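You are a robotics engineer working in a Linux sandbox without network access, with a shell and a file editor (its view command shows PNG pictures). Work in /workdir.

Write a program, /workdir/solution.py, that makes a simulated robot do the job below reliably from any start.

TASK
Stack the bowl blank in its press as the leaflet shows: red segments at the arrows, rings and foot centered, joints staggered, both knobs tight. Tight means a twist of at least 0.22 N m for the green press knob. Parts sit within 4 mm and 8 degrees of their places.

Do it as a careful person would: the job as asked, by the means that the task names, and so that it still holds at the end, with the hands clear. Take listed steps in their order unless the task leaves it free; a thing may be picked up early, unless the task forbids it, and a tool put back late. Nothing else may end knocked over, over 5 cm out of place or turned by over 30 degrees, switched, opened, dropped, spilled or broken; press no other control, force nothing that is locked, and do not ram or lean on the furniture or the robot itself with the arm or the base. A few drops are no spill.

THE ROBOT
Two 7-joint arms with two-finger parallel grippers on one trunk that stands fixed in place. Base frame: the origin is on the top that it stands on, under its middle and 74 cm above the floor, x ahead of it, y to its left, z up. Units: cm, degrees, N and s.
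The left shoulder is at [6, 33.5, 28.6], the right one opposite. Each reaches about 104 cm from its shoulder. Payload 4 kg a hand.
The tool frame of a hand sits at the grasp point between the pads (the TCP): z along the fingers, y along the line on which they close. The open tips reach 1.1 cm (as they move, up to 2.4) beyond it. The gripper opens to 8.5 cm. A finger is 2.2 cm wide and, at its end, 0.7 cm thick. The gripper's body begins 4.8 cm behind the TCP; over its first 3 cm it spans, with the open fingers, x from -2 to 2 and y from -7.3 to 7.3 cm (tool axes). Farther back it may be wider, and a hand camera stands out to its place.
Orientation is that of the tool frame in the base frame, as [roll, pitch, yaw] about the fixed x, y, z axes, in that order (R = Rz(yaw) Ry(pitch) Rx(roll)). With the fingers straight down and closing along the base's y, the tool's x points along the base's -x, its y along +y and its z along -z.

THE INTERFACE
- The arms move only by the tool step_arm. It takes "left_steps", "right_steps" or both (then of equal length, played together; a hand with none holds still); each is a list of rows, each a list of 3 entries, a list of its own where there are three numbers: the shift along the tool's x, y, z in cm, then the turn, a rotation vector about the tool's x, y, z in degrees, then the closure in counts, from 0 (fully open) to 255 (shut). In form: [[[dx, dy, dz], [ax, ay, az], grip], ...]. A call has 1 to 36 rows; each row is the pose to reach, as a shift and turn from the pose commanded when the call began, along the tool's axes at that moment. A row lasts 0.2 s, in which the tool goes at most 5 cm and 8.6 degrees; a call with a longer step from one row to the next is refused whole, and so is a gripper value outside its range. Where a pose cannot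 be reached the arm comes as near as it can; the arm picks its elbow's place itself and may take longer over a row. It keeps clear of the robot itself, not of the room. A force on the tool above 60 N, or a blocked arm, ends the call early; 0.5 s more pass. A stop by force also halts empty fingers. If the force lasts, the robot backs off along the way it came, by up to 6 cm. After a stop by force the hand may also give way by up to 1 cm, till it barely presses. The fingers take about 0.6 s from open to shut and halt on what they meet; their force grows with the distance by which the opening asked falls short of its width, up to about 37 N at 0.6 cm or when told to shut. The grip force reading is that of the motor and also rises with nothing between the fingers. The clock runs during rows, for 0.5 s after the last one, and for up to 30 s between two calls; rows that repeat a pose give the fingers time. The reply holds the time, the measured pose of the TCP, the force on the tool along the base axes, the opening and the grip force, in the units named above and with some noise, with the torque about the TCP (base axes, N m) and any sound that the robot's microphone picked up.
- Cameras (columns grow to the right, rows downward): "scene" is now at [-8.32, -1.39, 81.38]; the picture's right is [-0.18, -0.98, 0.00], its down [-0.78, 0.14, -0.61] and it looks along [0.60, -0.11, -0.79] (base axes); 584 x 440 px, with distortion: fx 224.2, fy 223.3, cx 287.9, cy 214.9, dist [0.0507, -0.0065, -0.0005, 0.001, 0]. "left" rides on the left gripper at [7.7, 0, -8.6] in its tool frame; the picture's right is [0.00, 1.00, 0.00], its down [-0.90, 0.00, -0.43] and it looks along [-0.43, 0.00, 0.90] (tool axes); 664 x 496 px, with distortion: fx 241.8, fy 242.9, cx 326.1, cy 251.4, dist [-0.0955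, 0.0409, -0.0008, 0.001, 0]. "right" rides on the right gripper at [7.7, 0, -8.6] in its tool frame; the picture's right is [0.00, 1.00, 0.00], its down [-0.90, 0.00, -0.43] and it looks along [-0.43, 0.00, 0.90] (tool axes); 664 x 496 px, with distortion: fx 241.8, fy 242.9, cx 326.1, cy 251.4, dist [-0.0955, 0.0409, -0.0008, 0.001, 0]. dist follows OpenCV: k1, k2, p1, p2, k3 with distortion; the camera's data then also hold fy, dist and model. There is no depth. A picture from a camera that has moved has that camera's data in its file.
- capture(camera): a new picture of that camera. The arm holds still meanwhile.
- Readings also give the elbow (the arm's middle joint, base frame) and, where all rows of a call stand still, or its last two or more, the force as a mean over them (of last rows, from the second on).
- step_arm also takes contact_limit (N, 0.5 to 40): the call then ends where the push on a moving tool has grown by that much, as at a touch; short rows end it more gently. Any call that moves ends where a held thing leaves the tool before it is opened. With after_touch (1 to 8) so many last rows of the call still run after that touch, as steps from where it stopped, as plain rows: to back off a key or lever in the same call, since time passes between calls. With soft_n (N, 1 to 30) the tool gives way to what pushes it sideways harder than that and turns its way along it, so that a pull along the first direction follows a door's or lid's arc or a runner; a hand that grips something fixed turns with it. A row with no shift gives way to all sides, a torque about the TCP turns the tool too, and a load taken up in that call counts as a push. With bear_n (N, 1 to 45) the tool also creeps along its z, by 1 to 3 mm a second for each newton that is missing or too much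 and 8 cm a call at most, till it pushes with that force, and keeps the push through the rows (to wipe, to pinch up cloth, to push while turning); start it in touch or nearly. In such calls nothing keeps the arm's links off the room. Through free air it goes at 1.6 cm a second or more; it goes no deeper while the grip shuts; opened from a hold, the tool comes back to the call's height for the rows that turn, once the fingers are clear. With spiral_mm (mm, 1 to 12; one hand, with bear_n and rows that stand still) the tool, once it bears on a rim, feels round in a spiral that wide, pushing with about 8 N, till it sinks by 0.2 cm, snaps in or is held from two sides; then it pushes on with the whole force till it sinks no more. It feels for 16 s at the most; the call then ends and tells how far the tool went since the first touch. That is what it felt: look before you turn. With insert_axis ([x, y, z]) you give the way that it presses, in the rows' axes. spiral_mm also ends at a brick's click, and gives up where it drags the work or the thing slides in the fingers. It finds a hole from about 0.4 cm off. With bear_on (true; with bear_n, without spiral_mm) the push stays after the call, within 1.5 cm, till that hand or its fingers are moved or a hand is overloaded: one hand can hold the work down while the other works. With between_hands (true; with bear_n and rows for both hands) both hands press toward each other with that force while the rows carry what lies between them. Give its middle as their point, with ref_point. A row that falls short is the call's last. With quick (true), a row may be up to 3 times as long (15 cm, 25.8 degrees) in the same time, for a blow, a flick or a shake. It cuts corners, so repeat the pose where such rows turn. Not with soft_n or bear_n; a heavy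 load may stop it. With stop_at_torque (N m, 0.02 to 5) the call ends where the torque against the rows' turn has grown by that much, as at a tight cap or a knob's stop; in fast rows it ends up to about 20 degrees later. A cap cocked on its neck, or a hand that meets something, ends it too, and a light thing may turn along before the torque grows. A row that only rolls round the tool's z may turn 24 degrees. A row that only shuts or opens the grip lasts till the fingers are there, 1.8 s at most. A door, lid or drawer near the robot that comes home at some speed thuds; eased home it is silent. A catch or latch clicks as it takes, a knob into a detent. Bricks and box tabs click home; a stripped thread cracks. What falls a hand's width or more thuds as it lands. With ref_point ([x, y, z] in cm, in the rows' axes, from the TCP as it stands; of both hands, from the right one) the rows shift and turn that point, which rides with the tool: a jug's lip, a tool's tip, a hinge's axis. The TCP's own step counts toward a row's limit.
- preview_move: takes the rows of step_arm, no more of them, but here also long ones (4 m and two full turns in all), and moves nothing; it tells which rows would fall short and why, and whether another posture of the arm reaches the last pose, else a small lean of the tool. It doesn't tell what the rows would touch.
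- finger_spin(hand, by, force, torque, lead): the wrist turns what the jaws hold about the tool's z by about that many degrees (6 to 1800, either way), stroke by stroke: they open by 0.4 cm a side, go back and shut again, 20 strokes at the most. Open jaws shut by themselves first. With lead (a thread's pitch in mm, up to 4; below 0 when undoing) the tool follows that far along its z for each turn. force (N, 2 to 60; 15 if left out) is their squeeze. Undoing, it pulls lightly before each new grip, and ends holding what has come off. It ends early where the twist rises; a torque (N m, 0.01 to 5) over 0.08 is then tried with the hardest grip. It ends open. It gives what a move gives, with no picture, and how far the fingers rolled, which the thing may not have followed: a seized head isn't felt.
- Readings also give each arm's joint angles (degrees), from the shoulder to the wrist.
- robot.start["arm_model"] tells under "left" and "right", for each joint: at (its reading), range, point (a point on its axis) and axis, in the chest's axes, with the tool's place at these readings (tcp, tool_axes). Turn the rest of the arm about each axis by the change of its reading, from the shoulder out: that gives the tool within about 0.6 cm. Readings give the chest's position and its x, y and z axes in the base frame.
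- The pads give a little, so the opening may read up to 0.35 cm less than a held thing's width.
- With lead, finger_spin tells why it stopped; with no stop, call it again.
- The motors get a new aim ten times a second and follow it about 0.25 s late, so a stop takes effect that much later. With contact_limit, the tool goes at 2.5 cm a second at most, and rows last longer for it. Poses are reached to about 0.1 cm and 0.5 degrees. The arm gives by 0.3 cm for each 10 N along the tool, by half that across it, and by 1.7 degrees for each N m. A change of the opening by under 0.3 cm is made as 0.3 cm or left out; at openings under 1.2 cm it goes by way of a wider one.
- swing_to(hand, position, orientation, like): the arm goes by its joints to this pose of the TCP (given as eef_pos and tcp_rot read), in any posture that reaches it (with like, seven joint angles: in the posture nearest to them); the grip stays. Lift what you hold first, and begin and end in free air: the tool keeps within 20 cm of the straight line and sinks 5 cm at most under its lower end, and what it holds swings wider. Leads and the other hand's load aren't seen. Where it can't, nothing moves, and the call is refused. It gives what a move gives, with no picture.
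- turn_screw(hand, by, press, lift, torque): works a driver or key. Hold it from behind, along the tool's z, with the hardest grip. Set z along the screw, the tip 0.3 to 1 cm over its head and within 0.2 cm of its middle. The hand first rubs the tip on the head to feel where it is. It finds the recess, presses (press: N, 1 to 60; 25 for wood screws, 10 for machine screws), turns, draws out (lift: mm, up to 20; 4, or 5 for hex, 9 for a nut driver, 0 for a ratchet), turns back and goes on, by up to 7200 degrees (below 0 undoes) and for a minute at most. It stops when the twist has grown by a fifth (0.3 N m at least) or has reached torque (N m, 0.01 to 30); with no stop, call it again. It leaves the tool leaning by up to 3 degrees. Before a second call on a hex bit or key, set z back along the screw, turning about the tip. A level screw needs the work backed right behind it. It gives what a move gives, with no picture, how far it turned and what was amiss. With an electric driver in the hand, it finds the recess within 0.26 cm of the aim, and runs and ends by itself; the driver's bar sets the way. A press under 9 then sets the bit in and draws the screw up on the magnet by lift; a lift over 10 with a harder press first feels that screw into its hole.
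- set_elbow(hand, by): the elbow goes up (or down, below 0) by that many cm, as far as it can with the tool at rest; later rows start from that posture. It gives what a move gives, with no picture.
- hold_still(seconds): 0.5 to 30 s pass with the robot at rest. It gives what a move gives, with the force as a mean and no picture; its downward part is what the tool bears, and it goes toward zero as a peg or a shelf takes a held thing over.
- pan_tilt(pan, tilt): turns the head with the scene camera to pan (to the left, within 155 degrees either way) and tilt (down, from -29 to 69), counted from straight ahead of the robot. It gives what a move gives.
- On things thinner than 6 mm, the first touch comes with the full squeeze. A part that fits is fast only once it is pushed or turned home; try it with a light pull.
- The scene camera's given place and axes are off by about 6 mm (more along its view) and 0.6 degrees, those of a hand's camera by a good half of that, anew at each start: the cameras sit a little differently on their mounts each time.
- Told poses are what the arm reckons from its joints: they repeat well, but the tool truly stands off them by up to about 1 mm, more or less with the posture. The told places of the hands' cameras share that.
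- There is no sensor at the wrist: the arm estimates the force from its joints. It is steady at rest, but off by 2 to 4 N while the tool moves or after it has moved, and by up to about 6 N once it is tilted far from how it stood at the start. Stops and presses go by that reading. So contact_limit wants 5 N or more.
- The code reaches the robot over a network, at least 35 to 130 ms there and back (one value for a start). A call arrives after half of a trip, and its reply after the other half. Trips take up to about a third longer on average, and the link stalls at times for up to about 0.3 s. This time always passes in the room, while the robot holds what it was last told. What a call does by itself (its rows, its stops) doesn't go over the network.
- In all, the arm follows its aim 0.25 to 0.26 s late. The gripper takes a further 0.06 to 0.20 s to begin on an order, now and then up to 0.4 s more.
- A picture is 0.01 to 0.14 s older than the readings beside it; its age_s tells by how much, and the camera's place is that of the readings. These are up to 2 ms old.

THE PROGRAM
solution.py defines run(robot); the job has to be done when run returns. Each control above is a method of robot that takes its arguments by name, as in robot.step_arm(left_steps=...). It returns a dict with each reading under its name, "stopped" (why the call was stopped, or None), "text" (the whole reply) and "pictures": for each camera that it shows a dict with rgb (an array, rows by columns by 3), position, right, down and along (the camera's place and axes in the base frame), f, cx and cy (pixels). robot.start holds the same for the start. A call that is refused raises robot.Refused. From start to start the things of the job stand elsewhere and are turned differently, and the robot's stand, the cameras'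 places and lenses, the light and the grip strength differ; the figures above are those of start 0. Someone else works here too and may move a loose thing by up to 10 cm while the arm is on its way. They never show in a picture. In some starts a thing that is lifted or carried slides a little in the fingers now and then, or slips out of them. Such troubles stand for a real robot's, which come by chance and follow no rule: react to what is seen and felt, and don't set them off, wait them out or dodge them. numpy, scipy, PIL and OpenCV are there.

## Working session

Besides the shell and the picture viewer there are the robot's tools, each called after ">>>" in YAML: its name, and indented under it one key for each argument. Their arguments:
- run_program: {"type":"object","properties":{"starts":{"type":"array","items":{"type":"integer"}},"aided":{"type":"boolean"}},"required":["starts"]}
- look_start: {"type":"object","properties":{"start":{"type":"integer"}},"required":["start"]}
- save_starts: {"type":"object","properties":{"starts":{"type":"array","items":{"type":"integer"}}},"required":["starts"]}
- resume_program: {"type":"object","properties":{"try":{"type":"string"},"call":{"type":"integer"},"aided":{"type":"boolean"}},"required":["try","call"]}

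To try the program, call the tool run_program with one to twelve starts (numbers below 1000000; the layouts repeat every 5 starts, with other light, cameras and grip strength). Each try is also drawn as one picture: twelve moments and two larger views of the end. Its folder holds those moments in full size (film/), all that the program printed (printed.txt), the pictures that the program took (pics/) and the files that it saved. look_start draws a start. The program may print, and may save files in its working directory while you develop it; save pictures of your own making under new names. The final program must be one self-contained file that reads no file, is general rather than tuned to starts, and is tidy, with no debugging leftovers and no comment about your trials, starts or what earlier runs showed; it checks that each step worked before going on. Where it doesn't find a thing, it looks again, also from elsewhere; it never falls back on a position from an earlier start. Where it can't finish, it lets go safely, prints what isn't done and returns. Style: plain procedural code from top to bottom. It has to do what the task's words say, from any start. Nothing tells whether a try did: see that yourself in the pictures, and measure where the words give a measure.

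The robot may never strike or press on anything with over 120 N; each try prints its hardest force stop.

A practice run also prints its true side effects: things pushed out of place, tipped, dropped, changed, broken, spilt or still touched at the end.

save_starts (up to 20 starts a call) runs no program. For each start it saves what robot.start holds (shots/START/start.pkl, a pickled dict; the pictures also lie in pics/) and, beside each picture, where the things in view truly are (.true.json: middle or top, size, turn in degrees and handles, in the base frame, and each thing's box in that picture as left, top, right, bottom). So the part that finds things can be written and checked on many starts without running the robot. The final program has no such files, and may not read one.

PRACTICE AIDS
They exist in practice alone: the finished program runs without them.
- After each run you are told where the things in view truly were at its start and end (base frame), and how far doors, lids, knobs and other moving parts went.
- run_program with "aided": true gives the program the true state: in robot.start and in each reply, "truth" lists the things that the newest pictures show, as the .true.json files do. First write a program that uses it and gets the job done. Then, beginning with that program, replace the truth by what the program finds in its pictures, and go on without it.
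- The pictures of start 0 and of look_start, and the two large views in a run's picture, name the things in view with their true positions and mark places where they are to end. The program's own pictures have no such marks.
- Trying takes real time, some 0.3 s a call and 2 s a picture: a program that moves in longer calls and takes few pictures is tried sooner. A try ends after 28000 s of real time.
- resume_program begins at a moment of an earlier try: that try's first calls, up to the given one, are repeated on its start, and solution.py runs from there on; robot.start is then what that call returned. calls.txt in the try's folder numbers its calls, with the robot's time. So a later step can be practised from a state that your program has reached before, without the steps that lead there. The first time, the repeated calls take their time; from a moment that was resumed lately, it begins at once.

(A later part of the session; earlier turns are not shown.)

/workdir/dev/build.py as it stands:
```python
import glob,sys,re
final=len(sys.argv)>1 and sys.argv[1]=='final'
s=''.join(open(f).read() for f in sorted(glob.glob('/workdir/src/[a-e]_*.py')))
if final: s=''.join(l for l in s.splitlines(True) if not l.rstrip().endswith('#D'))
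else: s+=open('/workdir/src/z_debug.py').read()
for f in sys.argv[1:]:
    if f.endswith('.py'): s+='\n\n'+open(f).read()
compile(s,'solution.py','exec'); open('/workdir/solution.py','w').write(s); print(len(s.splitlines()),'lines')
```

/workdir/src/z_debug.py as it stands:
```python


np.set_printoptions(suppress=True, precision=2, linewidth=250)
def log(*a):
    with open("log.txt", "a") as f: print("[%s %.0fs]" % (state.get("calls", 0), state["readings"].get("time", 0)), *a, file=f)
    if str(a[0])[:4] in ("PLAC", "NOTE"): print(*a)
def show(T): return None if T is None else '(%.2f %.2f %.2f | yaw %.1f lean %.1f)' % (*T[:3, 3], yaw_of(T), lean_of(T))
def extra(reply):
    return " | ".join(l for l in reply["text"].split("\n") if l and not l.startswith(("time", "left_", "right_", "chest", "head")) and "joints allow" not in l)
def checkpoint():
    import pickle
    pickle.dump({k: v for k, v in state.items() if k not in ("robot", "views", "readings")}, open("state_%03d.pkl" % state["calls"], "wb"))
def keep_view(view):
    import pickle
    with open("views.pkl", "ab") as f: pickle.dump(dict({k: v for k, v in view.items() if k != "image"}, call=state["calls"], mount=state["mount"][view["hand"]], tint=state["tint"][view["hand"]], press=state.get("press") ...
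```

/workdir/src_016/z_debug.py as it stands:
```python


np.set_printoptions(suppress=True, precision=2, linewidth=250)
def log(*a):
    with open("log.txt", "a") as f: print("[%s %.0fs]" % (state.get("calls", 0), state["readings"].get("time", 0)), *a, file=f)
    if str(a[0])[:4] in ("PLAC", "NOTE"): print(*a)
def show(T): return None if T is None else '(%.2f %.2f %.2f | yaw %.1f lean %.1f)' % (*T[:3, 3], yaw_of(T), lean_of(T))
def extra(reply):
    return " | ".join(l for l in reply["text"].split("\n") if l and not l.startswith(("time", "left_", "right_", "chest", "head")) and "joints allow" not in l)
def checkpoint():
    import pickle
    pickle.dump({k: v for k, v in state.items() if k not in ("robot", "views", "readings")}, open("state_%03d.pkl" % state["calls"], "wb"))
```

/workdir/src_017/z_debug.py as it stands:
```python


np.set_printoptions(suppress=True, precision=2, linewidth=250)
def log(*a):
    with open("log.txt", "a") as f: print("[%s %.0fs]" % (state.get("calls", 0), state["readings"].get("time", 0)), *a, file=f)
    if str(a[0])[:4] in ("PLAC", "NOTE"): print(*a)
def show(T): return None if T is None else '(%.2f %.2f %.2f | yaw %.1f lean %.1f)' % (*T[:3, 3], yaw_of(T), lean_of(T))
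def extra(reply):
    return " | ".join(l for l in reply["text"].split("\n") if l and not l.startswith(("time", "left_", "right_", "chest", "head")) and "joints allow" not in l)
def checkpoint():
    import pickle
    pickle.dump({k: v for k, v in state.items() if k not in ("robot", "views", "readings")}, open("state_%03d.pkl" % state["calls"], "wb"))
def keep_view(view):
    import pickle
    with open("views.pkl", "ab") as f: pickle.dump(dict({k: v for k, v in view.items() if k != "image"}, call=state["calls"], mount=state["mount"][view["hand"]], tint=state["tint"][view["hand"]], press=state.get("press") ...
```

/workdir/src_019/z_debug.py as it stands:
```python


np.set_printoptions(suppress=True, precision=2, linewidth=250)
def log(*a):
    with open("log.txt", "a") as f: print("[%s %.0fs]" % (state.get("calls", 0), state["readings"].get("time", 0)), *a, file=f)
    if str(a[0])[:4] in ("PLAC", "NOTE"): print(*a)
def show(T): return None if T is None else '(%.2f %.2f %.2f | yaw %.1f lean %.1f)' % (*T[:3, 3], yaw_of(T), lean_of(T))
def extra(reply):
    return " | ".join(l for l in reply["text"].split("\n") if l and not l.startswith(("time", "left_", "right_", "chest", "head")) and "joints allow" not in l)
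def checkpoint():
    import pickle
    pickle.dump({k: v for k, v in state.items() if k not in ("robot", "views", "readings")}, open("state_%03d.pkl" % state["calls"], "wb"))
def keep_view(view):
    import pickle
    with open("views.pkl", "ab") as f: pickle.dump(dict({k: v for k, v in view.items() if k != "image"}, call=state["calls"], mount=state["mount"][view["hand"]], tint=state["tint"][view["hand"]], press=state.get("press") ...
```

```bash
cd /workdir && cat src/d_find.py
```

```text
# ---------------------------------------------------------------- finding the things

GOOD_FIT = 0.85
FLOORS = (MAT_TOP, 0, BOARD_TOP, FENCE_TOP)


def stacked():
    return [(kind, state["press"] @ place) for kind, place in state["stack"]]


def loose_but(parts):
    return [part for part in state["loose"] if not any(part is other for other in parts)]


def surroundings(*without):
    return [("press", state["press"])] + stacked() + [(part["shape"], part["pose"]) for part in loose_but(without)]


def loose(kind):
    return [part for part in state["loose"] if kind_of(part["shape"]) == kind]


def lacking(kind):
    """How many parts of a kind are neither in the stack nor known to lie somewhere."""
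    return PARTS[kind] - len(loose(kind)) - sum(other == kind for other, _ in state["stack"])


def overlapping(kind, place, other_kind, other_place):
    for (a, at), (b, bt) in (((kind, place), (other_kind, other_place)), ((other_kind, other_place), (kind, place))):
        core = np.vstack([SHAPES[a]["face"] * (1, 1, share) for share in (0.3, 0.6, 0.9)])
        points = mapped(inverse(bt) @ at, core)
        if any(((points @ planes[:, :3].T + planes[:, 3]).max(1) < 0).any() for planes in SHAPES[b]["solids"]):
            return True
    return False


def views_over(spots, height=TRAVEL_Z + 2, turns=(0, 120, -120)):
    """New views, two from each pose: over each spot in turn, and then again with the camera on another side."""
    for turn, spot in itertools.product(turns, spots):
        options = []
        for hand, extra_turn, tilt in itertools.product(HANDS, (0, 30, -30), (20, 10, 35)):
            tool = pointing((*spot[:2], height), bearing(hand, pointing(spot, 0)) + turn + extra_turn, tilt)
            cost = strain(hand, tool) + 3 * (hand in state["parked"]) + 0.01 * abs(extra_turn) + 0.02 * abs(tilt - 20)
            options.append((cost, hand, tool))
        for cost, hand, tool in sorted(options, key=lambda option: option[0])[:4]:
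            if cost > 8:
                break
            make_room(hand)
            if reach_cost(hand, [tool]) < RULED_OUT and clear_of_robot(hand, tool) and travel(hand, tool):
                look(hand)
                move(hand, tool @ pose((0, 6, 0)))
                look(hand)
                yield state["views"][-2:]
                break


def spot_in(view):
    """Where the view's middle meets the bench."""
    camera = camera_of(view)
    return camera[:3, 3] + camera[:3, 2] * camera[2, 3] / max(-camera[2, 2], 0.5)


def find_press():
    """The pose of the press, from the first views or else from new ones over the bench."""
    ahead = [np.array([45, y, 0]) for y in (0, -25, 25)]
    for views in itertools.chain([state["views"][::-1]], views_over(ahead, 36, (0, 90))):
        for view in views:
            fits = [fit("press", guess, [view], np.array([2, 2, 1, 1, 1, 20]))
                    for guess in candidates(view, "press", 0, spot_in(view), 40, 4)]
            place, share = max(fits, key=lambda f: f[1], default=(None, 0))
            if share > 0.8:
                return level(*place[:2, 3], 0, yaw_of(place))
    raise RuntimeError("the press was not found")


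def calibrate_hand(hand):
    """Views the empty press from several sides to learn the camera's mount and its colour cast."""
    make_room(hand)
    for _ in range(3):
        centre, views = state["press"][:3, 3], []
        along = bearing(hand, pointing(centre, 0))
        order = np.sign(wrapped(heading(state["aim"][hand]) - along))
        for turn, tilt in ((110, 0), (40, 30), (-40, 0), (-110, 30)):
            if travel(hand, pointing((*centre[:2], TRAVEL_Z), along + order * turn, tilt)):
                views.append(look(hand))
        press, share = calibrate(views, state["press"]) if len(views) > 2 else (None, 0)
        log("calibrated", hand, show(press), share, state["mount"][hand][:3, 3], turn_of(state["mount"][hand]))  #D
        if share > GOOD_FIT:
            red, blue, green = SHAPES["press"]["colours"][0]
            colours = [colour_at(view, mapped(press, SHAPES["press"]["face"])) for view in views]
            state["press"], state["tint"][hand] = press, np.nanmedian(colours, 0) - (red, blue, np.log(green + 4))
            return
        log("NOTE calibration again")  #D
        state["mount"][hand], state["views"] = np.eye(4), views
        state["press"] = find_press()
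    raise RuntimeError("the press could not be measured")


def arrow_angles(views):
    """The directions of the three arrows, in the frame of the press."""
    def redness(angle):
        points = mapped(state["press"] @ level(0, 0, FENCE_TOP, angle), [(3.1, 0.3, 0), (3.1, -0.3, 0), (3.8, 0, 0)])
        colours = np.array([colour_at(view, points) for view in views])
        return np.nanmean(colours[:, 0] + 0.5 * colours[:, 1])

    scores = np.array([redness(angle) for angle in range(0, 360, 30)])
    first = int(np.argmax(scores.reshape(3, 4).min(0)))
    log("arrows", scores, first * 30)  #D
    if not scores[first::4].min() > np.median(scores) + 0.1:
        raise RuntimeError("the arrows of the press were not seen")
    return 30 * first + np.array([0, 120, 240])


def colour_seen(shape, place, views, others):
    """The colour that the views show at the place, or None if a thing of this shape can't have it."""
    colours = np.array([colour_at(view, mapped(place, SHAPES[shape]["face"]), others) for view in views])
    colours = colours[np.isfinite(colours).all(1)]
    return np.median(colours, 0) if len(colours) and np.median(colour_miss(shape, colours)) < 5 else None


def settled(place):
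    """A fitted pose set level and onto the nearest floor."""
    floor = min(FLOORS, key=lambda z: abs(z - place[2, 3]))
    return level(*place[:2, 3], floor if abs(floor - place[2, 3]) < 0.3 else place[2, 3], yaw_of(place))


def on_best_floor(shape, place, views, others, reaches):
    """Fits a part on its floor and, if that fits poorly, on the other floors along the first view's line of sight."""
    slack = RESTING * (1, 1, 0.6, 1, 1, 1)
    place, share = fit(shape, place, views, slack, others, reaches)
    if share > 0.9:
        return place, share
    sight = camera_of(views[0])[:3, 3] - mapped(place, (0, 0, SHAPES[shape]["height"]))
    fits = [fit(shape, shifted(place, sight * (floor - place[2, 3]) / sight[2]), views, slack, others, reaches)
            for floor in FLOORS]
    log("  floors", shape, show(place), "%.2f" % share, np.array([f[1] for f in fits]))  #D
    return max([(place, share)] + [f for f in fits if f[1] > share + 0.08], key=lambda f: f[1])


def borne_out(shape, place, first, others, least):
    """The part that the first view shows at this place, if other recent views agree on it; else None."""
    outline = mapped(place, SHAPES[shape]["outline"][:, :3])
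    witnesses = [view for view in state["views"] if view is not first and in_sight(view, outline, others).mean() > 0.6]
    place, _ = on_best_floor(shape, place, [first] + witnesses, others, NEAR)
    checks = [(view, *fit(shape, place, [view], np.array([0.2, 0.2, 0.1, 0.3, 0.3, 2]), others, NEAR))
              for view in [first] + witnesses]
    agreeing = [(view, at) for view, at, share in checks if share > least]
    views = [view for view, _ in agreeing]
    if not any(apart(camera_of(views[0]), camera_of(view)) > 4 for view in views):
        return None
    share, colour = np.mean([share for *_, share in checks]), colour_seen(shape, place, views, others)
    log("   checks", shape, show(place), np.array([c[2] for c in checks]), colour)  #D
    if share < least or colour is None:
        return None
    nearest = min(agreeing, key=lambda pair: apart(camera_of(pair[0]), place))[1]
    return dict(shape=shape, pose=settled(nearest), share=share - 0.04 * (shape not in PARTS), colour=colour)


def discover(views, shapes, least=GOOD_FIT):
    """Adds the parts of these shapes, all of one kind, that the views show and others bear out, to the loose ones."""
    def free(shape, place, things):
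        return not any(overlapping(shape, place, *thing) for thing in things)

    kind, fixed, finds = kind_of(shapes[0]), [("press", state["press"])] + stacked(), []
    for view, shape in itertools.product(views, shapes):
        guesses = candidates(view, shape, MAT_TOP, spot_in(view), 40, 2 + 2 * PARTS[kind])
        for guess in guesses + candidates(view, shape, BOARD_TOP, state["press"][:3, 3], 15, 1 + PARTS[kind]):
            if free(shape, guess, surroundings()):
                place, share = fit(shape, guess, [view], others=fixed, reaches=NEAR)
                finds.append(share > least - 0.1 and borne_out(shape, place, view, fixed, least))
    for part in sorted(filter(None, finds), key=lambda part: -part["share"]):
        if free(part["shape"], part["pose"], surroundings()) and len(misses(part)) < 4:
            state["loose"].append(part)
            log("found", part["shape"], show(part["pose"]), "%.2f" % part["share"], part["colour"])  #D
    surplus = sorted(loose(kind), key=lambda part: part["share"])[:max(0, -lacking(kind))]
    if surplus: log("NOTE too many", kind, [(show(part["pose"]), part["share"]) for part in surplus])  #D
    state["loose"] = loose_but(surplus)


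def misses(part):
    """The poses in which a hand has failed to take a part where this one lies."""
    return [tool for place, tool in state["misses"] if apart(place, part["pose"]) < 1]


def recall(kind):
    """Looks for parts of a kind in the latest views, until all are known."""
    for view in state["views"][::-1]:
        if lacking(kind):
            discover([view], [kind])


def survey(kind):
    """Looks for parts of a kind until all are known: in the latest views, then from over the places of the work."""
    shapes = [shape for shape in SHAPES if kind_of(shape) == kind]
    for least in (GOOD_FIT, GOOD_FIT - 0.07):
        recall(kind)
        alike, spots = [part["pose"] for part in loose(kind)], []
        for place in state["last seen"].get(kind, []) + alike + [state["press"]] + [spot for _, spot in state["spots"]]:
            if all(np.linalg.norm((place[:3, 3] - other)[:2]) > 14 for other in spots):
                spots.append(place[:3, 3])
        tour = views_over(spots)
        while lacking(kind) and (views := next(tour, None)):
            discover(views, shapes, least)
        if not lacking(kind):
            state["spots"] += [(kind, part["pose"]) for part in loose(kind) if part["pose"][2, 3] < BOARD_TOP
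                               and all(apart(part["pose"], spot) > 3 for _, spot in state["spots"])]
            return
        log("NOTE survey afresh", kind)  #D
        state["loose"], state["views"] = [], []
    raise RuntimeError(f"a {kind} was not found")


def of_wood(wood):
    """The loose segments of this wood, told by ranking them, as the light varies. They are used red first, pale last."""
    ranked = sorted(loose("segment"), key=lambda part: part["colour"][2] - 1.5 * part["colour"][0])
    others = sorted(ranked[:-6], key=lambda part: -part["colour"][0] - 0.3 * part["colour"][2])
    return {"red": others[:-3], "dark": others[-3:], "pale": ranked[-6:]}[wood]


def refit_press(view, held=()):
    """Updates the pose of the press from the view. Gives the pose as this very view has it, or None."""
    def fitted(guess):
        others = [(kind, guess @ place) for kind, place in state["stack"]] + list(held)
        return fit("press", guess, [view], np.array([1, 1, 0.1, 0.3, 0.3, 5]), others)

    press, share = fitted(state["press"])
    log("press", show(press), "%.2f" % share)  #D
    if share < 0.6:
        guesses = candidates(view, "press", 0, state["press"][:3, 3], 14, 6)
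        turns = [wrapped(yaw_of(guess) - yaw_of(state["press"]), 180) for guess in guesses]
        fits = [fitted(level(*guess[:3, 3], yaw_of(state["press"]) + turn)) for guess, turn in zip(guesses, turns)]
        press, share = max(fits + [(press, share)], key=lambda f: f[1])
        log("NOTE press again", show(press), "%.2f" % share)  #D
        if share < 0.6:
            return None
    state["press"] = level(*press[:2, 3], 0, yaw_of(press))
    return press
```

```bash
cd /workdir && sed -n 1,330p src/e_task.py
```

```text
# ---------------------------------------------------------------- choosing how to hold a part

def grips(point, width, depth, sides, tilts):
    """Ways to hold a part across this width, with the tips so deep below the point. Earlier tilts are better."""
    result = []
    for side, (rank, tilt) in itertools.product(sides, enumerate(tilts)):
        lean = np.radians(abs(tilt))
        back = tip_length(width) + (1.1 * np.sin(lean) - depth) / np.cos(lean)
        result.append(dict(tool=pointing(point, side, tilt) @ pose((0, 0, -back)), width=width, cost=0.5 * rank))
    return result


# The grips by which parts go into the press, and further ones by which they may be moved about on the bench.
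GRIPS = {
    "segment": grips((0, 0, 2.2), 2.4, 1.42, (90, -90), (30, 20, 10, 0, 40)),
    "large ring": grips((5.9, 0, 1.8), 2.6, 1.6, (90, -90), (10, 0)),
    "small ring": grips((4.5, 0, 1.8), 3.0, 1.6, (90, -90), (10, 0)),
    "foot": grips((0, 0, 2.8), 4.4, 1.4, (0,), (10, 0, 20)),
    "bar": grips((0, 0, 2.2), 3.6, 2.0, (0,), (25, 35, 15)),
    "knob": grips((0, 0, 2.5), 3.75, 2.0, (0,), (0,)),
}
SLANTS = (0, 20, 35, 45, -20, -35, 55, -45)
ODD_GRIPS = {
    "segment": grips((0, 0, 1.15), 2.4, 0.78, (90, -90), SLANTS) + grips((0, 0, 1.15), 4.0, 0.78, (0, 180), SLANTS),
    "foot": grips((0, 0, 2.2), 4.4, 0.8, (0,), SLANTS),
    "bar": [grip for x in (0, -4, 4) for grip in grips((x, 0, 1.1), 3.6, 0.8, (0,), SLANTS[:5])],
    "knob": grips((0, 0, 2.5), 3.75, 2.0, (0,), SLANTS),
}


def hold_costs(places, choices, play, floor, things, avoid=(), roll=None):
    """The cost of holding a part: by hand, by grip, and by which of the places it is taken to have."""
    points, costs = cloud(things), np.zeros((len(HANDS), len(choices), len(places)))
    for g, p in np.ndindex(costs.shape[1:]):
        tool = places[p] @ choices[g]["tool"]
        for h, hand in enumerate(HANDS):
            costs[h, g, p] = (strain(hand, tool) + 0.5 * strain(hand, raised(tool, TRAVEL_Z))
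                              + 0.002 * abs(wrapped(heading(tool) - heading(state["aim"][hand])))
                              + (0 if roll is None else 0.05 * abs(wrapped(heading(tool) - bearing(hand, tool) - roll))))
        if costs[:, g, p].min() < RULED_OUT:
            costs[:, g, p] += (crowding(tool, choices[g]["width"] + play, points, floor)
                               + RULED_OUT * any(np.linalg.norm(difference(tool, other)) < 7 for other in avoid))
    return costs


def best_choice(costs):
    """The part, goal, hand and grip to use next: the hardest pair of the best matching of parts to goals."""
    least = costs.min((2, 3)).clip(None, RULED_OUT)
    pairs = [pair for pair in zip(*linear_sum_assignment(least)) if least[pair] < RULED_OUT]
    if not pairs:
        return None
    i, j = max(pairs, key=lambda pair: least[pair] + least[:, pair[1]].min())
    return i, j, *np.unravel_index(costs[i, j].argmin(), costs.shape[2:])


def plan(parts, goals, choices, roll=None):
    """Chooses a part, a goal, a hand and a grip that the arm can carry out, or gives None.

    Each goal is a list of poses, any of which will do. The fingers open less only where room is short.
    """
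    puts = [hold_costs(goal, choices, 0.8, goal[0][2, 3], surroundings(*parts), roll=roll) for goal in goals]
    for play in (1.3, 0.7) if parts else ():
        picks = [hold_costs([part["pose"] @ alike for alike in SHAPES[part["shape"]]["alike"]], choices, play + 0.3,
                            part["pose"][2, 3], surroundings(part), misses(part)) for part in parts]
        further = np.zeros((len(parts), len(goals), 1, 1)) + [
            [grip["cost"] + 2 * (hand in state["parked"]) for grip in choices] for hand in HANDS]
        rehearsed = set()
        while choice := best_choice(further + [[pick.min(2) + put.min(2) for put in puts] for pick in picks]):
            i, j, h, g = choice
            p, q = picks[i][h, g].argmin(), puts[j][h, g].argmin()
            grasp = SHAPES[parts[i]["shape"]]["alike"][p] @ choices[g]["tool"]
            if choice not in rehearsed:
                rehearsed.add(choice)
                further[choice] += max(0, reach_cost(HANDS[h], [parts[i]["pose"] @ grasp, goals[j][q] @ choices[g]["tool"]]) - 3)
                log("  try", parts[i]["shape"], show(parts[i]["pose"]), show(goals[j][q]), HANDS[h], g, "cost %.1f %.1f further %.1f" % (picks[i][h, g, p], puts[j][h, g, q], further[choice]))  #D
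                continue
            make_room(HANDS[h])
            if clear_of_robot(HANDS[h], parts[i]["pose"] @ grasp):
                log("PLAN", parts[i]["shape"], show(parts[i]["pose"]), show(goals[j][q]), HANDS[h], g, play, "cost %.1f %.1f further %.1f" % (picks[i][h, g, p], puts[j][h, g, q], further[choice]), len(rehearsed))  #D
                return dict(part=parts[i], index=j, goal=goals[j][q], hand=HANDS[h], grip=choices[g], grasp=grasp, play=play)
            picks[i][h, g, p] = RULED_OUT
            rehearsed -= {(i, other, h, g) for other in range(len(goals))}
    return None


# ---------------------------------------------------------------- picking and placing

HOVER_FIT = 0.72


def lost_at(kind, place):
    """Notes where a search for the kind should begin; older views no longer count."""
    state["last seen"][kind], state["views"] = [place], []


def holding(hand):
    return abs(reading(hand, "width") - state["held"][hand]["width"] + 0.1) < 0.45


def let_go(hand, play=0.8):
    held = state["held"].pop(hand, None)
    set_opening(hand, min(WIDE, (held["width"] if held else reading(hand, "width")) + play))
    move(hand, shifted(state["aim"][hand], (0, 0, 5)), 1.5)


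def sight_loose(hand, part):
    """The pose of a loose part as seen from close by. None if it isn't there."""
    view, shape, others = look(hand), part["shape"], surroundings(part)
    place, share = fit(shape, part["pose"], [view], RESTING, others)
    if share < 0.9:
        steps = np.arange(-0.9, 1, 0.3)
        guesses = [part["pose"] @ level(x, y, 0, yaw) for x in steps for y in steps for yaw in (-6, 0, 6)]
        place, share = max((place, share), best_fit(shape, part["pose"], guesses, view, RESTING, others), key=lambda f: f[1])
        place, share = on_best_floor(shape, place, [view], others, FAR)
    log("pick", shape, show(place), "%.2f" % share, "moved", place[:3, 3] - part["pose"][:3, 3])  #D
    return settled(place) if share > HOVER_FIT and colour_seen(shape, place, [view], others) is not None else None


def pick(job):
    """Takes a loose part. Tells whether the hand now holds it."""
    hand, part, grasp, grip = job["hand"], job["part"], job["grasp"], job["grip"]
    kind, tool, rise = kind_of(part["shape"]), part["pose"] @ grasp, SHAPES[part["shape"]]["height"] + 0.5
    state["opening"][hand] = grip["width"] + job["play"]
    state["misses"].append((part["pose"], tool))
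    if not reach(hand, shifted(tool, (0, 0, rise + 1.3)), tool):
        return False
    place = sight_loose(hand, part)
    state["loose"] = loose_but([part])
    lost_at(kind, part["pose"])
    if place is None:
        log("NOTE not there", kind, show(part["pose"]))  #D
        return False
    move(hand, shifted(place @ grasp, (0, 0, rise)), touching=True)
    state["held"][hand] = dict(kind=kind, width=grip["width"], pose=inverse(grip["tool"]), slid=False,
                               origin=place @ grasp @ inverse(grip["tool"]))
    if move(hand, place @ grasp, 0.5, contact_limit=10):
        set_opening(hand, grip["width"] - 0.9)
        if holding(hand):
            state["misses"].pop()
            return True
    log("NOTE grasp failed", kind)  #D
    let_go(hand, job["play"])
    return False


def held_pose(hand, tool):
    return tool @ state["held"][hand]["pose"]


def tool_for(hand, place):
    return place @ inverse(state["held"][hand]["pose"])


def gap_above(hand, place):
    return held_pose(hand, measured(hand))[2, 3] - place[2, 3]


def sight_held(hand):
    """Measures how the part sits in the hand: as before, or slid along the pads and turned between them."""
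    view, held = look(hand), state["held"][hand]
    kind, tool = held["kind"], view["tool"]
    part, share = fit(kind, tool @ held["pose"], [view], np.array([0.1, 0.1, 0.02, 0.3, 0.3, 0.7]), reaches=NEAR)
    closing = np.abs(inverse(held["pose"])[:3, 1]) > 0.7
    for turns, give in (((0,), 0.7), ((-10, -5, 0, 5, 10), 6)):
        if share < 0.88:
            guesses = [tool @ pose((x, 0, z), (0, turn, 0)) @ held["pose"]
                       for x in np.arange(-0.9, 1, 0.3) for z in np.arange(-0.3, 1.9, 0.3) for turn in turns]
            slack = np.r_[np.where(closing, 0.1, 0.4), np.where(closing, give, 0.5)]
            slid, slid_share = best_fit(kind, part, guesses, view, slack)
            log("slide? %.2f %.2f" % (share, slid_share))  #D
            if slid_share > share + 0.12:
                part, share, held["slid"] = slid, slid_share, True
                log("NOTE slid", kind, "%.2f" % share, (inverse(tool) @ part @ inverse(held["pose"]))[:3, 3], turn_of(inverse(tool) @ part @ inverse(held["pose"])))  #D
    change = inverse(tool @ held["pose"]) @ part  #D
    log("held", kind, show(part), "%.2f" % share, "change", change[:3, 3], turn_of(change))  #D
    if share > 0.55:
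        held["pose"] = inverse(tool) @ part
    return view, share > 0.55


def lower(hand, place, start):
    """Lowers the held part from start cm above the place. Gives how far above it the part came to rest."""
    goal = tool_for(hand, place)
    move(hand, shifted(goal, (0, 0, start)), 0.6, touching=True)
    move(hand, shifted(goal, (0, 0, -0.12 - 0.2 * state["held"][hand]["slid"])), 0.15, touching=True, contact_limit=7)
    log("lowered: gap %.2f" % gap_above(hand, place))  #D
    return gap_above(hand, place)


def set_down(hand, place):
    """Takes the held part to this place, or else straight down, and lets go of it once it rests."""
    kind, goal = state["held"][hand]["kind"], tool_for(hand, place)
    log("NOTE set down", kind, show(place))  #D
    reach(hand, shifted(goal, (0, 0, 4.5)), goal)
    if holding(hand):
        move(hand, raised(state["aim"][hand], goal[2, 3] - 1.5), 0.25, touching=True, contact_limit=6)
    let_go(hand, 1.2)
    lost_at(kind, measured(hand))


def radius_of(kind):
    return np.linalg.norm(SHAPES[kind]["edges"][:, :2], axis=1).max()


def move_aside(part):
    """Sets a part that lies awkwardly upright on a free spot where one as large has lain. Tells whether it tried."""
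    kind, points = kind_of(part["shape"]), cloud(surroundings(part))[:, :2]
    spots = [spot for other, spot in state["spots"]
             if radius_of(other) >= radius_of(kind) and (part["shape"] != kind or apart(spot, part["pose"]) > 2)
             and np.linalg.norm(points - spot[:2, 3], axis=1).min() > radius_of(kind) + 1.2]
    spots.sort(key=lambda spot: min(strain(hand, pointing(spot[:3, 3], bearing(hand, pointing(spot[:3, 3], 0)))) for hand in HANDS))
    goals = [[spot @ turn for turn in turned(30)] for spot in spots[:3]]
    job = goals and plan([part], goals, GRIPS[kind] + ODD_GRIPS.get(kind, []))
    log("NOTE move aside", part["shape"], show(part["pose"]), len(spots), bool(job))  #D
    if job and pick(job):
        set_down(job["hand"], job["goal"])
        state["misses"] = []
    return bool(job)


def clear_the_way(parts):
    """Moves one of these parts aside or, if none can be taken, a loose thing that lies next to one."""
    def distance(other):
        return min(apart(other["pose"], part["pose"]) - radius_of(part["shape"]) for part in parts) - radius_of(other["shape"])

    for hand in HANDS:
        park(hand)
    neighbours = sorted((other for other in loose_but(parts) if distance(other) < 3), key=distance)
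    if not any(move_aside(part) for part in parts + neighbours):
        state["loose"], state["views"], state["misses"] = [], [], []


def put_segment(hand, place):
    """Brings a held segment into the groove from outside, like a wedge between its neighbours."""
    outside = tool_for(hand, place @ pose((0.35, 0, 0)))
    move(hand, shifted(outside, (0, 0, 2.6)), touching=True)
    return move(hand, shifted(outside, (0, 0, 0.9)), 0.3, touching=True, contact_limit=7) and lower(hand, place, 0.9) < 0.4


def put_flat(hand, place):
    return lower(hand, place, 0.5) < 0.5


def put_bar(hand, place):
    return lower(hand, place, ROD_TOP + 0.3 - place[2, 3]) < 0.6


def put_knob(hand, place):
    """Sets the held knob over the tip of its rod and turns it until the thread holds against a light pull."""
    tip = raised(place, ROD_TOP)
    move(hand, shifted(tool_for(hand, tip), (0, 0, 0.3)), touching=True)
    move(hand, shifted(tool_for(hand, tip), (0, 0, -0.8)), 0.1, touching=True, contact_limit=6)
    log("knob touch %.2f" % gap_above(hand, tip))  #D
    if gap_above(hand, tip) > -0.17:
        return False
    sunk = held_pose(hand, measured(hand))
    follow(hand, [tool_for(hand, sunk @ level(0, 0, 0, -angle)) for angle in range(8, STROKE + 1, 8)], touching=True, bear_n=5)
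    forget_aim(hand)
    turned = state["aim"][hand]
    move(hand, shifted(turned, (0, 0, 0.3)), 0.1, touching=True)
    log("knob pull %.2f" % apart(measured(hand), turned))  #D
    caught = measured(hand)[2, 3] - turned[2, 3] < 0.17
    move(hand, turned, touching=True)
    return caught


# ---------------------------------------------------------------- turning the knobs

KNOB_GRIP = GRIPS["knob"][0]
STROKE = 160
# The twist asked of a knob, in N m: the 0.22 of the task, and a margin for the error of the arm's estimate.
TWIST = 0.35


def knob_on_rod(hand, seat):
    """The pose of the knob on this rod, from a new view, and its height above its seat."""
    view = look(hand)
    refit_press(view, [("knob", state["press"] @ seat)])
    guesses = [state["press"] @ seat @ level(0, 0, z, yaw) for z in (-0.3, 0, 0.3, 0.6, 0.9) for yaw in range(0, 60, 10)]
    place, share = best_fit("knob", state["press"] @ seat, guesses, view, np.array([0.3, 0.3, 0.3, 1, 1, 20]))
    log("knob seen", show(inverse(state["press"]) @ place), "%.2f" % share)  #D
    if share < 0.6:
        raise RuntimeError("a knob is not seen on its rod")
    return level(*place[:3, 3], yaw_of(place)), place[2, 3] - seat[2, 3]


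def twist(hand, angle, step, **options):
    """Rolls the hand clockwise, following the thread. Tells whether it got all the way."""
    angles = np.linspace(0, angle, int(np.ceil(abs(angle) / step)) + 1)[1:]
    lead = THREAD_MM / 3600 * (angle > 0)
    return follow(hand, [state["aim"][hand] @ pose((0, 0, lead * a), (0, 0, a)) for a in angles], touching=True, **options)


def take_knob(hand, knob):
    """Grips the knob by two pairs of lobes, with the wrist wound back for a stroke."""
    width = KNOB_GRIP["width"]
    if state["opening"][hand] < width + 1.4:
        set_opening(hand, width + 1.4)
    along = bearing(hand, state["aim"][hand])
    wanted = along + 80 + wrapped(yaw_of(knob) - along - 80, 60)
    twist(hand, wrapped(heading(state["aim"][hand]) - along) - (wanted - along), 14)
    lift_elbow(hand, 4)
    if not move(hand, level(*knob[:3, 3], wanted) @ KNOB_GRIP["tool"], 0.5, contact_limit=12):
        return False
    set_opening(hand, width - 0.8)
    return abs(reading(hand, "width") - width) < 0.35


def knob_in_hand(hand):
    return level(*(state["aim"][hand] @ inverse(KNOB_GRIP["tool"]))[:3, 3], heading(state["aim"][hand]))


def run_down(hand, seat):
    """Screws a started knob down until it touches the bar, or is about to."""
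    resisted = False
    for _ in range(8):
        set_opening(hand, KNOB_GRIP["width"] + 1.4)
        knob, height = knob_on_rod(hand, seat)
        strokes = round(height / (THREAD_MM / 10) * 360 / STROKE)
        if strokes < 1 or resisted and height < 0.2:
            return
        for _ in range(min(strokes, 8)):
            resisted = not (take_knob(hand, knob) and twist(hand, STROKE, 14, stop_at_torque=0.55))
            if resisted:
                break
            knob = knob_in_hand(hand)
    if height > 0.4:
        raise RuntimeError("a knob does not run down its rod")
```

```bash
cd /workdir && sed -n 331,556p src/e_task.py
```

```text
def torque_after(hand, angle):
    twist(hand, angle, 3)
    return reading(hand, "ft_torque")[2]


def wind_up(hand, knob, idle):
    """Turns a gripped knob on in short steps, by one stroke at most. Gives how far it went if it ended tight, else None.

    The torque reading errs anew with each step, so several are averaged. A knob that stands
    fast also shows in jaws that are pried open, or in a press that begins to turn along.
    """
    felt, turned_by, width, press = [], 0, reading(hand, "width"), state["press"]
    while turned_by < STROKE - 6:
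        lately = np.mean(felt[-4:]) if len(felt) > 2 else TWIST
        step = 6 if lately < 0.2 else 2 if felt and felt[-1] > 0.5 else 3
        felt.append(torque_after(hand, step) - idle)
        turned_by += step
        if lately > 0.25 and len(felt) % 5 == 0:
            refit_press(look(hand), [("knob", knob)])
        lag = wrapped(heading(measured(hand)) - heading(state["aim"][hand]))  #D
        log("   twist %.0f T %.2f lag %.2f w %.2f" % (turned_by, felt[-1], lag, reading(hand, "width") - width), "STOP" if state["readings"]["stopped"] else "")  #D
        if (any(np.mean(felt[-count:]) > TWIST + 0.5 / np.sqrt(count) for count in range(1, len(felt) + 1))
                or lately > TWIST and reading(hand, "width") > width + 0.11
                or wrapped(yaw_of(press) - yaw_of(state["press"])) > 2):
            return turned_by
    return None


def tighten(hand, seat):
    """Gives a knob one more stroke. Gives how far it went if it ended tight, else None."""
    make_room(hand)
    state["opening"][hand] = KNOB_GRIP["width"] + 1.4
    above = shifted(state["press"] @ seat @ KNOB_GRIP["tool"], (0, 0, 4.5))
    if not reach(hand, pointing(above[:3, 3], bearing(hand, above) + 80)):
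        raise RuntimeError("a knob could not be reached")
    knob, _ = knob_on_rod(hand, seat)
    idles = [torque_after(hand, 3) for _ in range(6)]
    log("idle", np.array(idles))  #D
    turned_by = wind_up(hand, knob, np.mean(idles)) if take_knob(hand, knob) else None
    log("tighten", turned_by)  #D
    forget_aim(hand)
    let_go(hand, 1.5)
    return turned_by


def clamp():
    """Tightens the knobs in turn, so that the bar stays level, until each has been found tight twice in a row."""
    strokes = []
    for hand, seat in state["knobs"][::-1] * 7:
        strokes.append(tighten(hand, seat))
        if len(strokes) >= 4 and None not in strokes[-4:] and max(strokes[-2:]) < 45:
            return
    raise RuntimeError("the knobs did not come tight")


# ---------------------------------------------------------------- building the stack

def hover_height(kind, seat):
    if kind in ("bar", "knob"):
        return ROD_TOP + 0.7 - seat[2, 3]
    return 2.8 if kind == "segment" else 1.0


def line_up(hand, seat):
    """Looks at the held part and the press, and goes to just above the seat. Gives the seat as seen, or None."""
    kind = state["held"][hand]["kind"]
    for _ in range(4):
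        view, seen = sight_held(hand)
        press = refit_press(view, [(kind, held_pose(hand, view["tool"]))])
        if not seen or press is None or not holding(hand):
            return None
        hover = shifted(tool_for(hand, press @ seat), (0, 0, hover_height(kind, seat)))
        if apart(hover, state["aim"][hand]) < 0.45 and np.linalg.norm(difference(hover, state["aim"][hand])[3:]) < 2:
            return press @ seat
        over = raised(hover, max(hover[2, 3], state["aim"][hand][2, 3]))
        poses = between(state["aim"][hand], over) + between(over, hover, stride=3)
        if max(discomfort(hand, arm) for arm in rehearse(hand, posture_now(hand), poses)) >= RULED_OUT:
            log("NOTE line up out of reach")  #D
            return None
        follow(hand, poses)
    return None


def deliver(hand, seat):
    """Carries the held part to its seat and puts it in. Tells whether it is in; if not, the hand ends empty."""
    kind = state["held"][hand]["kind"]
    put = {"segment": put_segment, "bar": put_bar, "knob": put_knob}.get(kind, put_flat)
    goal = tool_for(hand, state["press"] @ seat)
    if reach(hand, raised(goal, TRAVEL_Z + 1), goal):
        for offset in [(0, 0), (0.1, 0), (-0.1, 0), (0, 0.1), (0, -0.1)]:
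            place = line_up(hand, seat)
            if place is None:
                break
            if put(hand, place @ pose((*offset, 0))) and holding(hand):
                return True
            log("NOTE put failed", kind, offset)  #D
            move(hand, shifted(state["aim"][hand], (0, 0, hover_height(kind, seat) - gap_above(hand, place))), 1)
    if holding(hand):
        set_down(hand, state["held"][hand]["origin"])
    else:
        log("NOTE LOST", kind, show(measured(hand)), extra(state["readings"]))  #D
        del state["held"][hand]
        lost_at(kind, measured(hand))
    return False


def seated(hand, part, seat):
    """Looks whether the part that was let go sits in its place. If not, it counts as loose again."""
    view, kind = look(hand), part["shape"]
    refit_press(view, [(kind, state["press"] @ seat)])
    place, share = fit(kind, state["press"] @ seat, [view], np.array([0.5, 0.5, 0.15, 2, 2, 5]), surroundings())
    error = difference(place, state["press"] @ seat)
    log("PLACED", kind, "%.2f" % share, "error", error)  #D
    if share > 0.6 and np.linalg.norm(error[:2]) < 0.3 and abs(error[2]) < 0.4 and np.linalg.norm(error[3:]) < 5:
        return True
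    log("NOTE not seated", kind)  #D
    lost_at(kind, place)
    if share > 0.6:
        state["loose"].append(dict(part, pose=settled(place)))
    return False


def bring(job):
    """Carries out a job that ends at a seat in the press. Tells whether the part now sits there."""
    hand, kind, seat = job["hand"], job["part"]["shape"], inverse(state["press"]) @ job["goal"]
    if not (pick(job) and deliver(hand, seat)):
        return False
    if kind == "knob":
        del state["held"][hand]
        run_down(hand, seat)
        state["knobs"].append((hand, seat))
    let_go(hand)
    if kind != "knob" and not seated(hand, job["part"], seat):
        return False
    state["stack"].append((kind, seat))
    return True


def install(kind, seats, wood=None):
    """Brings one part of the kind to each of the seats, which are poses in the frame of the press."""
    seats, setbacks = list(seats), 0
    seats = [seat for seat in seats if all(apart(seat, place) > 1 for _, place in state["stack"])]  #D
    while seats:
        if setbacks > 10:
            raise RuntimeError(f"a {kind} could not be brought to its place")
        survey(kind)
        parts = of_wood(wood) if wood else loose(kind)
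        astray = [part for part in loose(kind) if part["shape"] != kind or part["pose"][2, 3] >= BOARD_TOP]
        goals = [[state["press"] @ seat @ alike for alike in SHAPES[kind]["alike"]] for seat in seats]
        job = None if astray else plan([part for part in parts if len(misses(part)) < 2], goals, GRIPS[kind],
                                       80 if kind == "knob" else None)
        if job is None:
            clear_the_way(astray or parts)
        if job and bring(job):
            seats.pop(job["index"])
            checkpoint()  #D
        else:
            setbacks += 1
        if job and np.abs(reading(job["hand"], "joint angles")[[2, 4]]).max() > 70:
            park(job["hand"])


# ---------------------------------------------------------------- the job

def begin(robot):
    state.clear()
    state.update({"robot": robot, "readings": dict(robot.start), "chest": pose(robot.start["chest position"]),
                  "views": [], "loose": [], "stack": [], "knobs": [], "spots": [], "misses": [], "parked": set()})
    state["chest"][:3, :3] = np.transpose(robot.start["chest axes"])
    for name in ("held", "aim", "aim readings", "arm", "shoulder", "camera on tool", "mount", "tint", "opening", "last seen"):
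        state[name] = {}
    for hand in HANDS:
        forget_aim(hand)
        picture = robot.start["pictures"][hand]
        state["arm"][hand] = {name: np.array(value, float) for name, value in robot.start["arm_model"][hand].items()}
        state["shoulder"][hand] = mapped(state["chest"], state["arm"][hand]["point"][1])
        state["camera on tool"][hand] = inverse(measured(hand)) @ make_view(hand, picture, WIDE)["told"]
        state["mount"][hand], state["tint"][hand], state["opening"][hand] = np.eye(4), np.zeros(3), WIDE
        state["views"].append(make_view(hand, picture, WIDE))


def groove_seats(angles):
    return [level(0, 0, 0, angle) @ pose((GROOVE_RADIUS, 0, BOARD_TOP)) for angle in angles]


def work():
    first_views = state["views"]
    state["press"] = find_press()
    for hand in ("left", "right"):
        calibrate_hand(hand)
    arrows = arrow_angles(state["views"][-4:])
    state["views"] = first_views + state["views"][-8:]
    for kind in PARTS:
        recall(kind)
    state["arrows"] = arrows  #D
    build(arrows)


def run(robot):
    begin(robot)
    try:
        work()
        print("The blank is stacked and both knobs are tight.")
    except (RuntimeError, robot.Refused) as trouble:
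        print(f"Not finished: {trouble}.")
        for hand in set(HANDS) - state["parked"]:
            if hand in state["held"]:
                set_down(hand, state["held"][hand]["origin"])
            else:
                let_go(hand, 1.4)
    for hand in HANDS:
        park(hand)


def build(arrows):
    install("segment", groove_seats(arrows), "red")
    install("segment", groove_seats(arrows + 60), "dark")
    install("segment", groove_seats(np.r_[arrows + 30, arrows + 90]), "pale")
    install("large ring", [level(0, 0, 4.3, 15)])
    install("small ring", [level(0, 0, 6.1)])
    install("foot", [level(0, 0, 7.9)])
    install("bar", [level(0, 0, 10.7)])
    install("knob", [level(x, 0, 13.0) for x in (-ROD_X, ROD_X)])
    clamp()
```

```bash
cd /workdir && python3 dev/build.py && rm -rf src_021 && cp -r src src_021
```

```text
1620 lines
```

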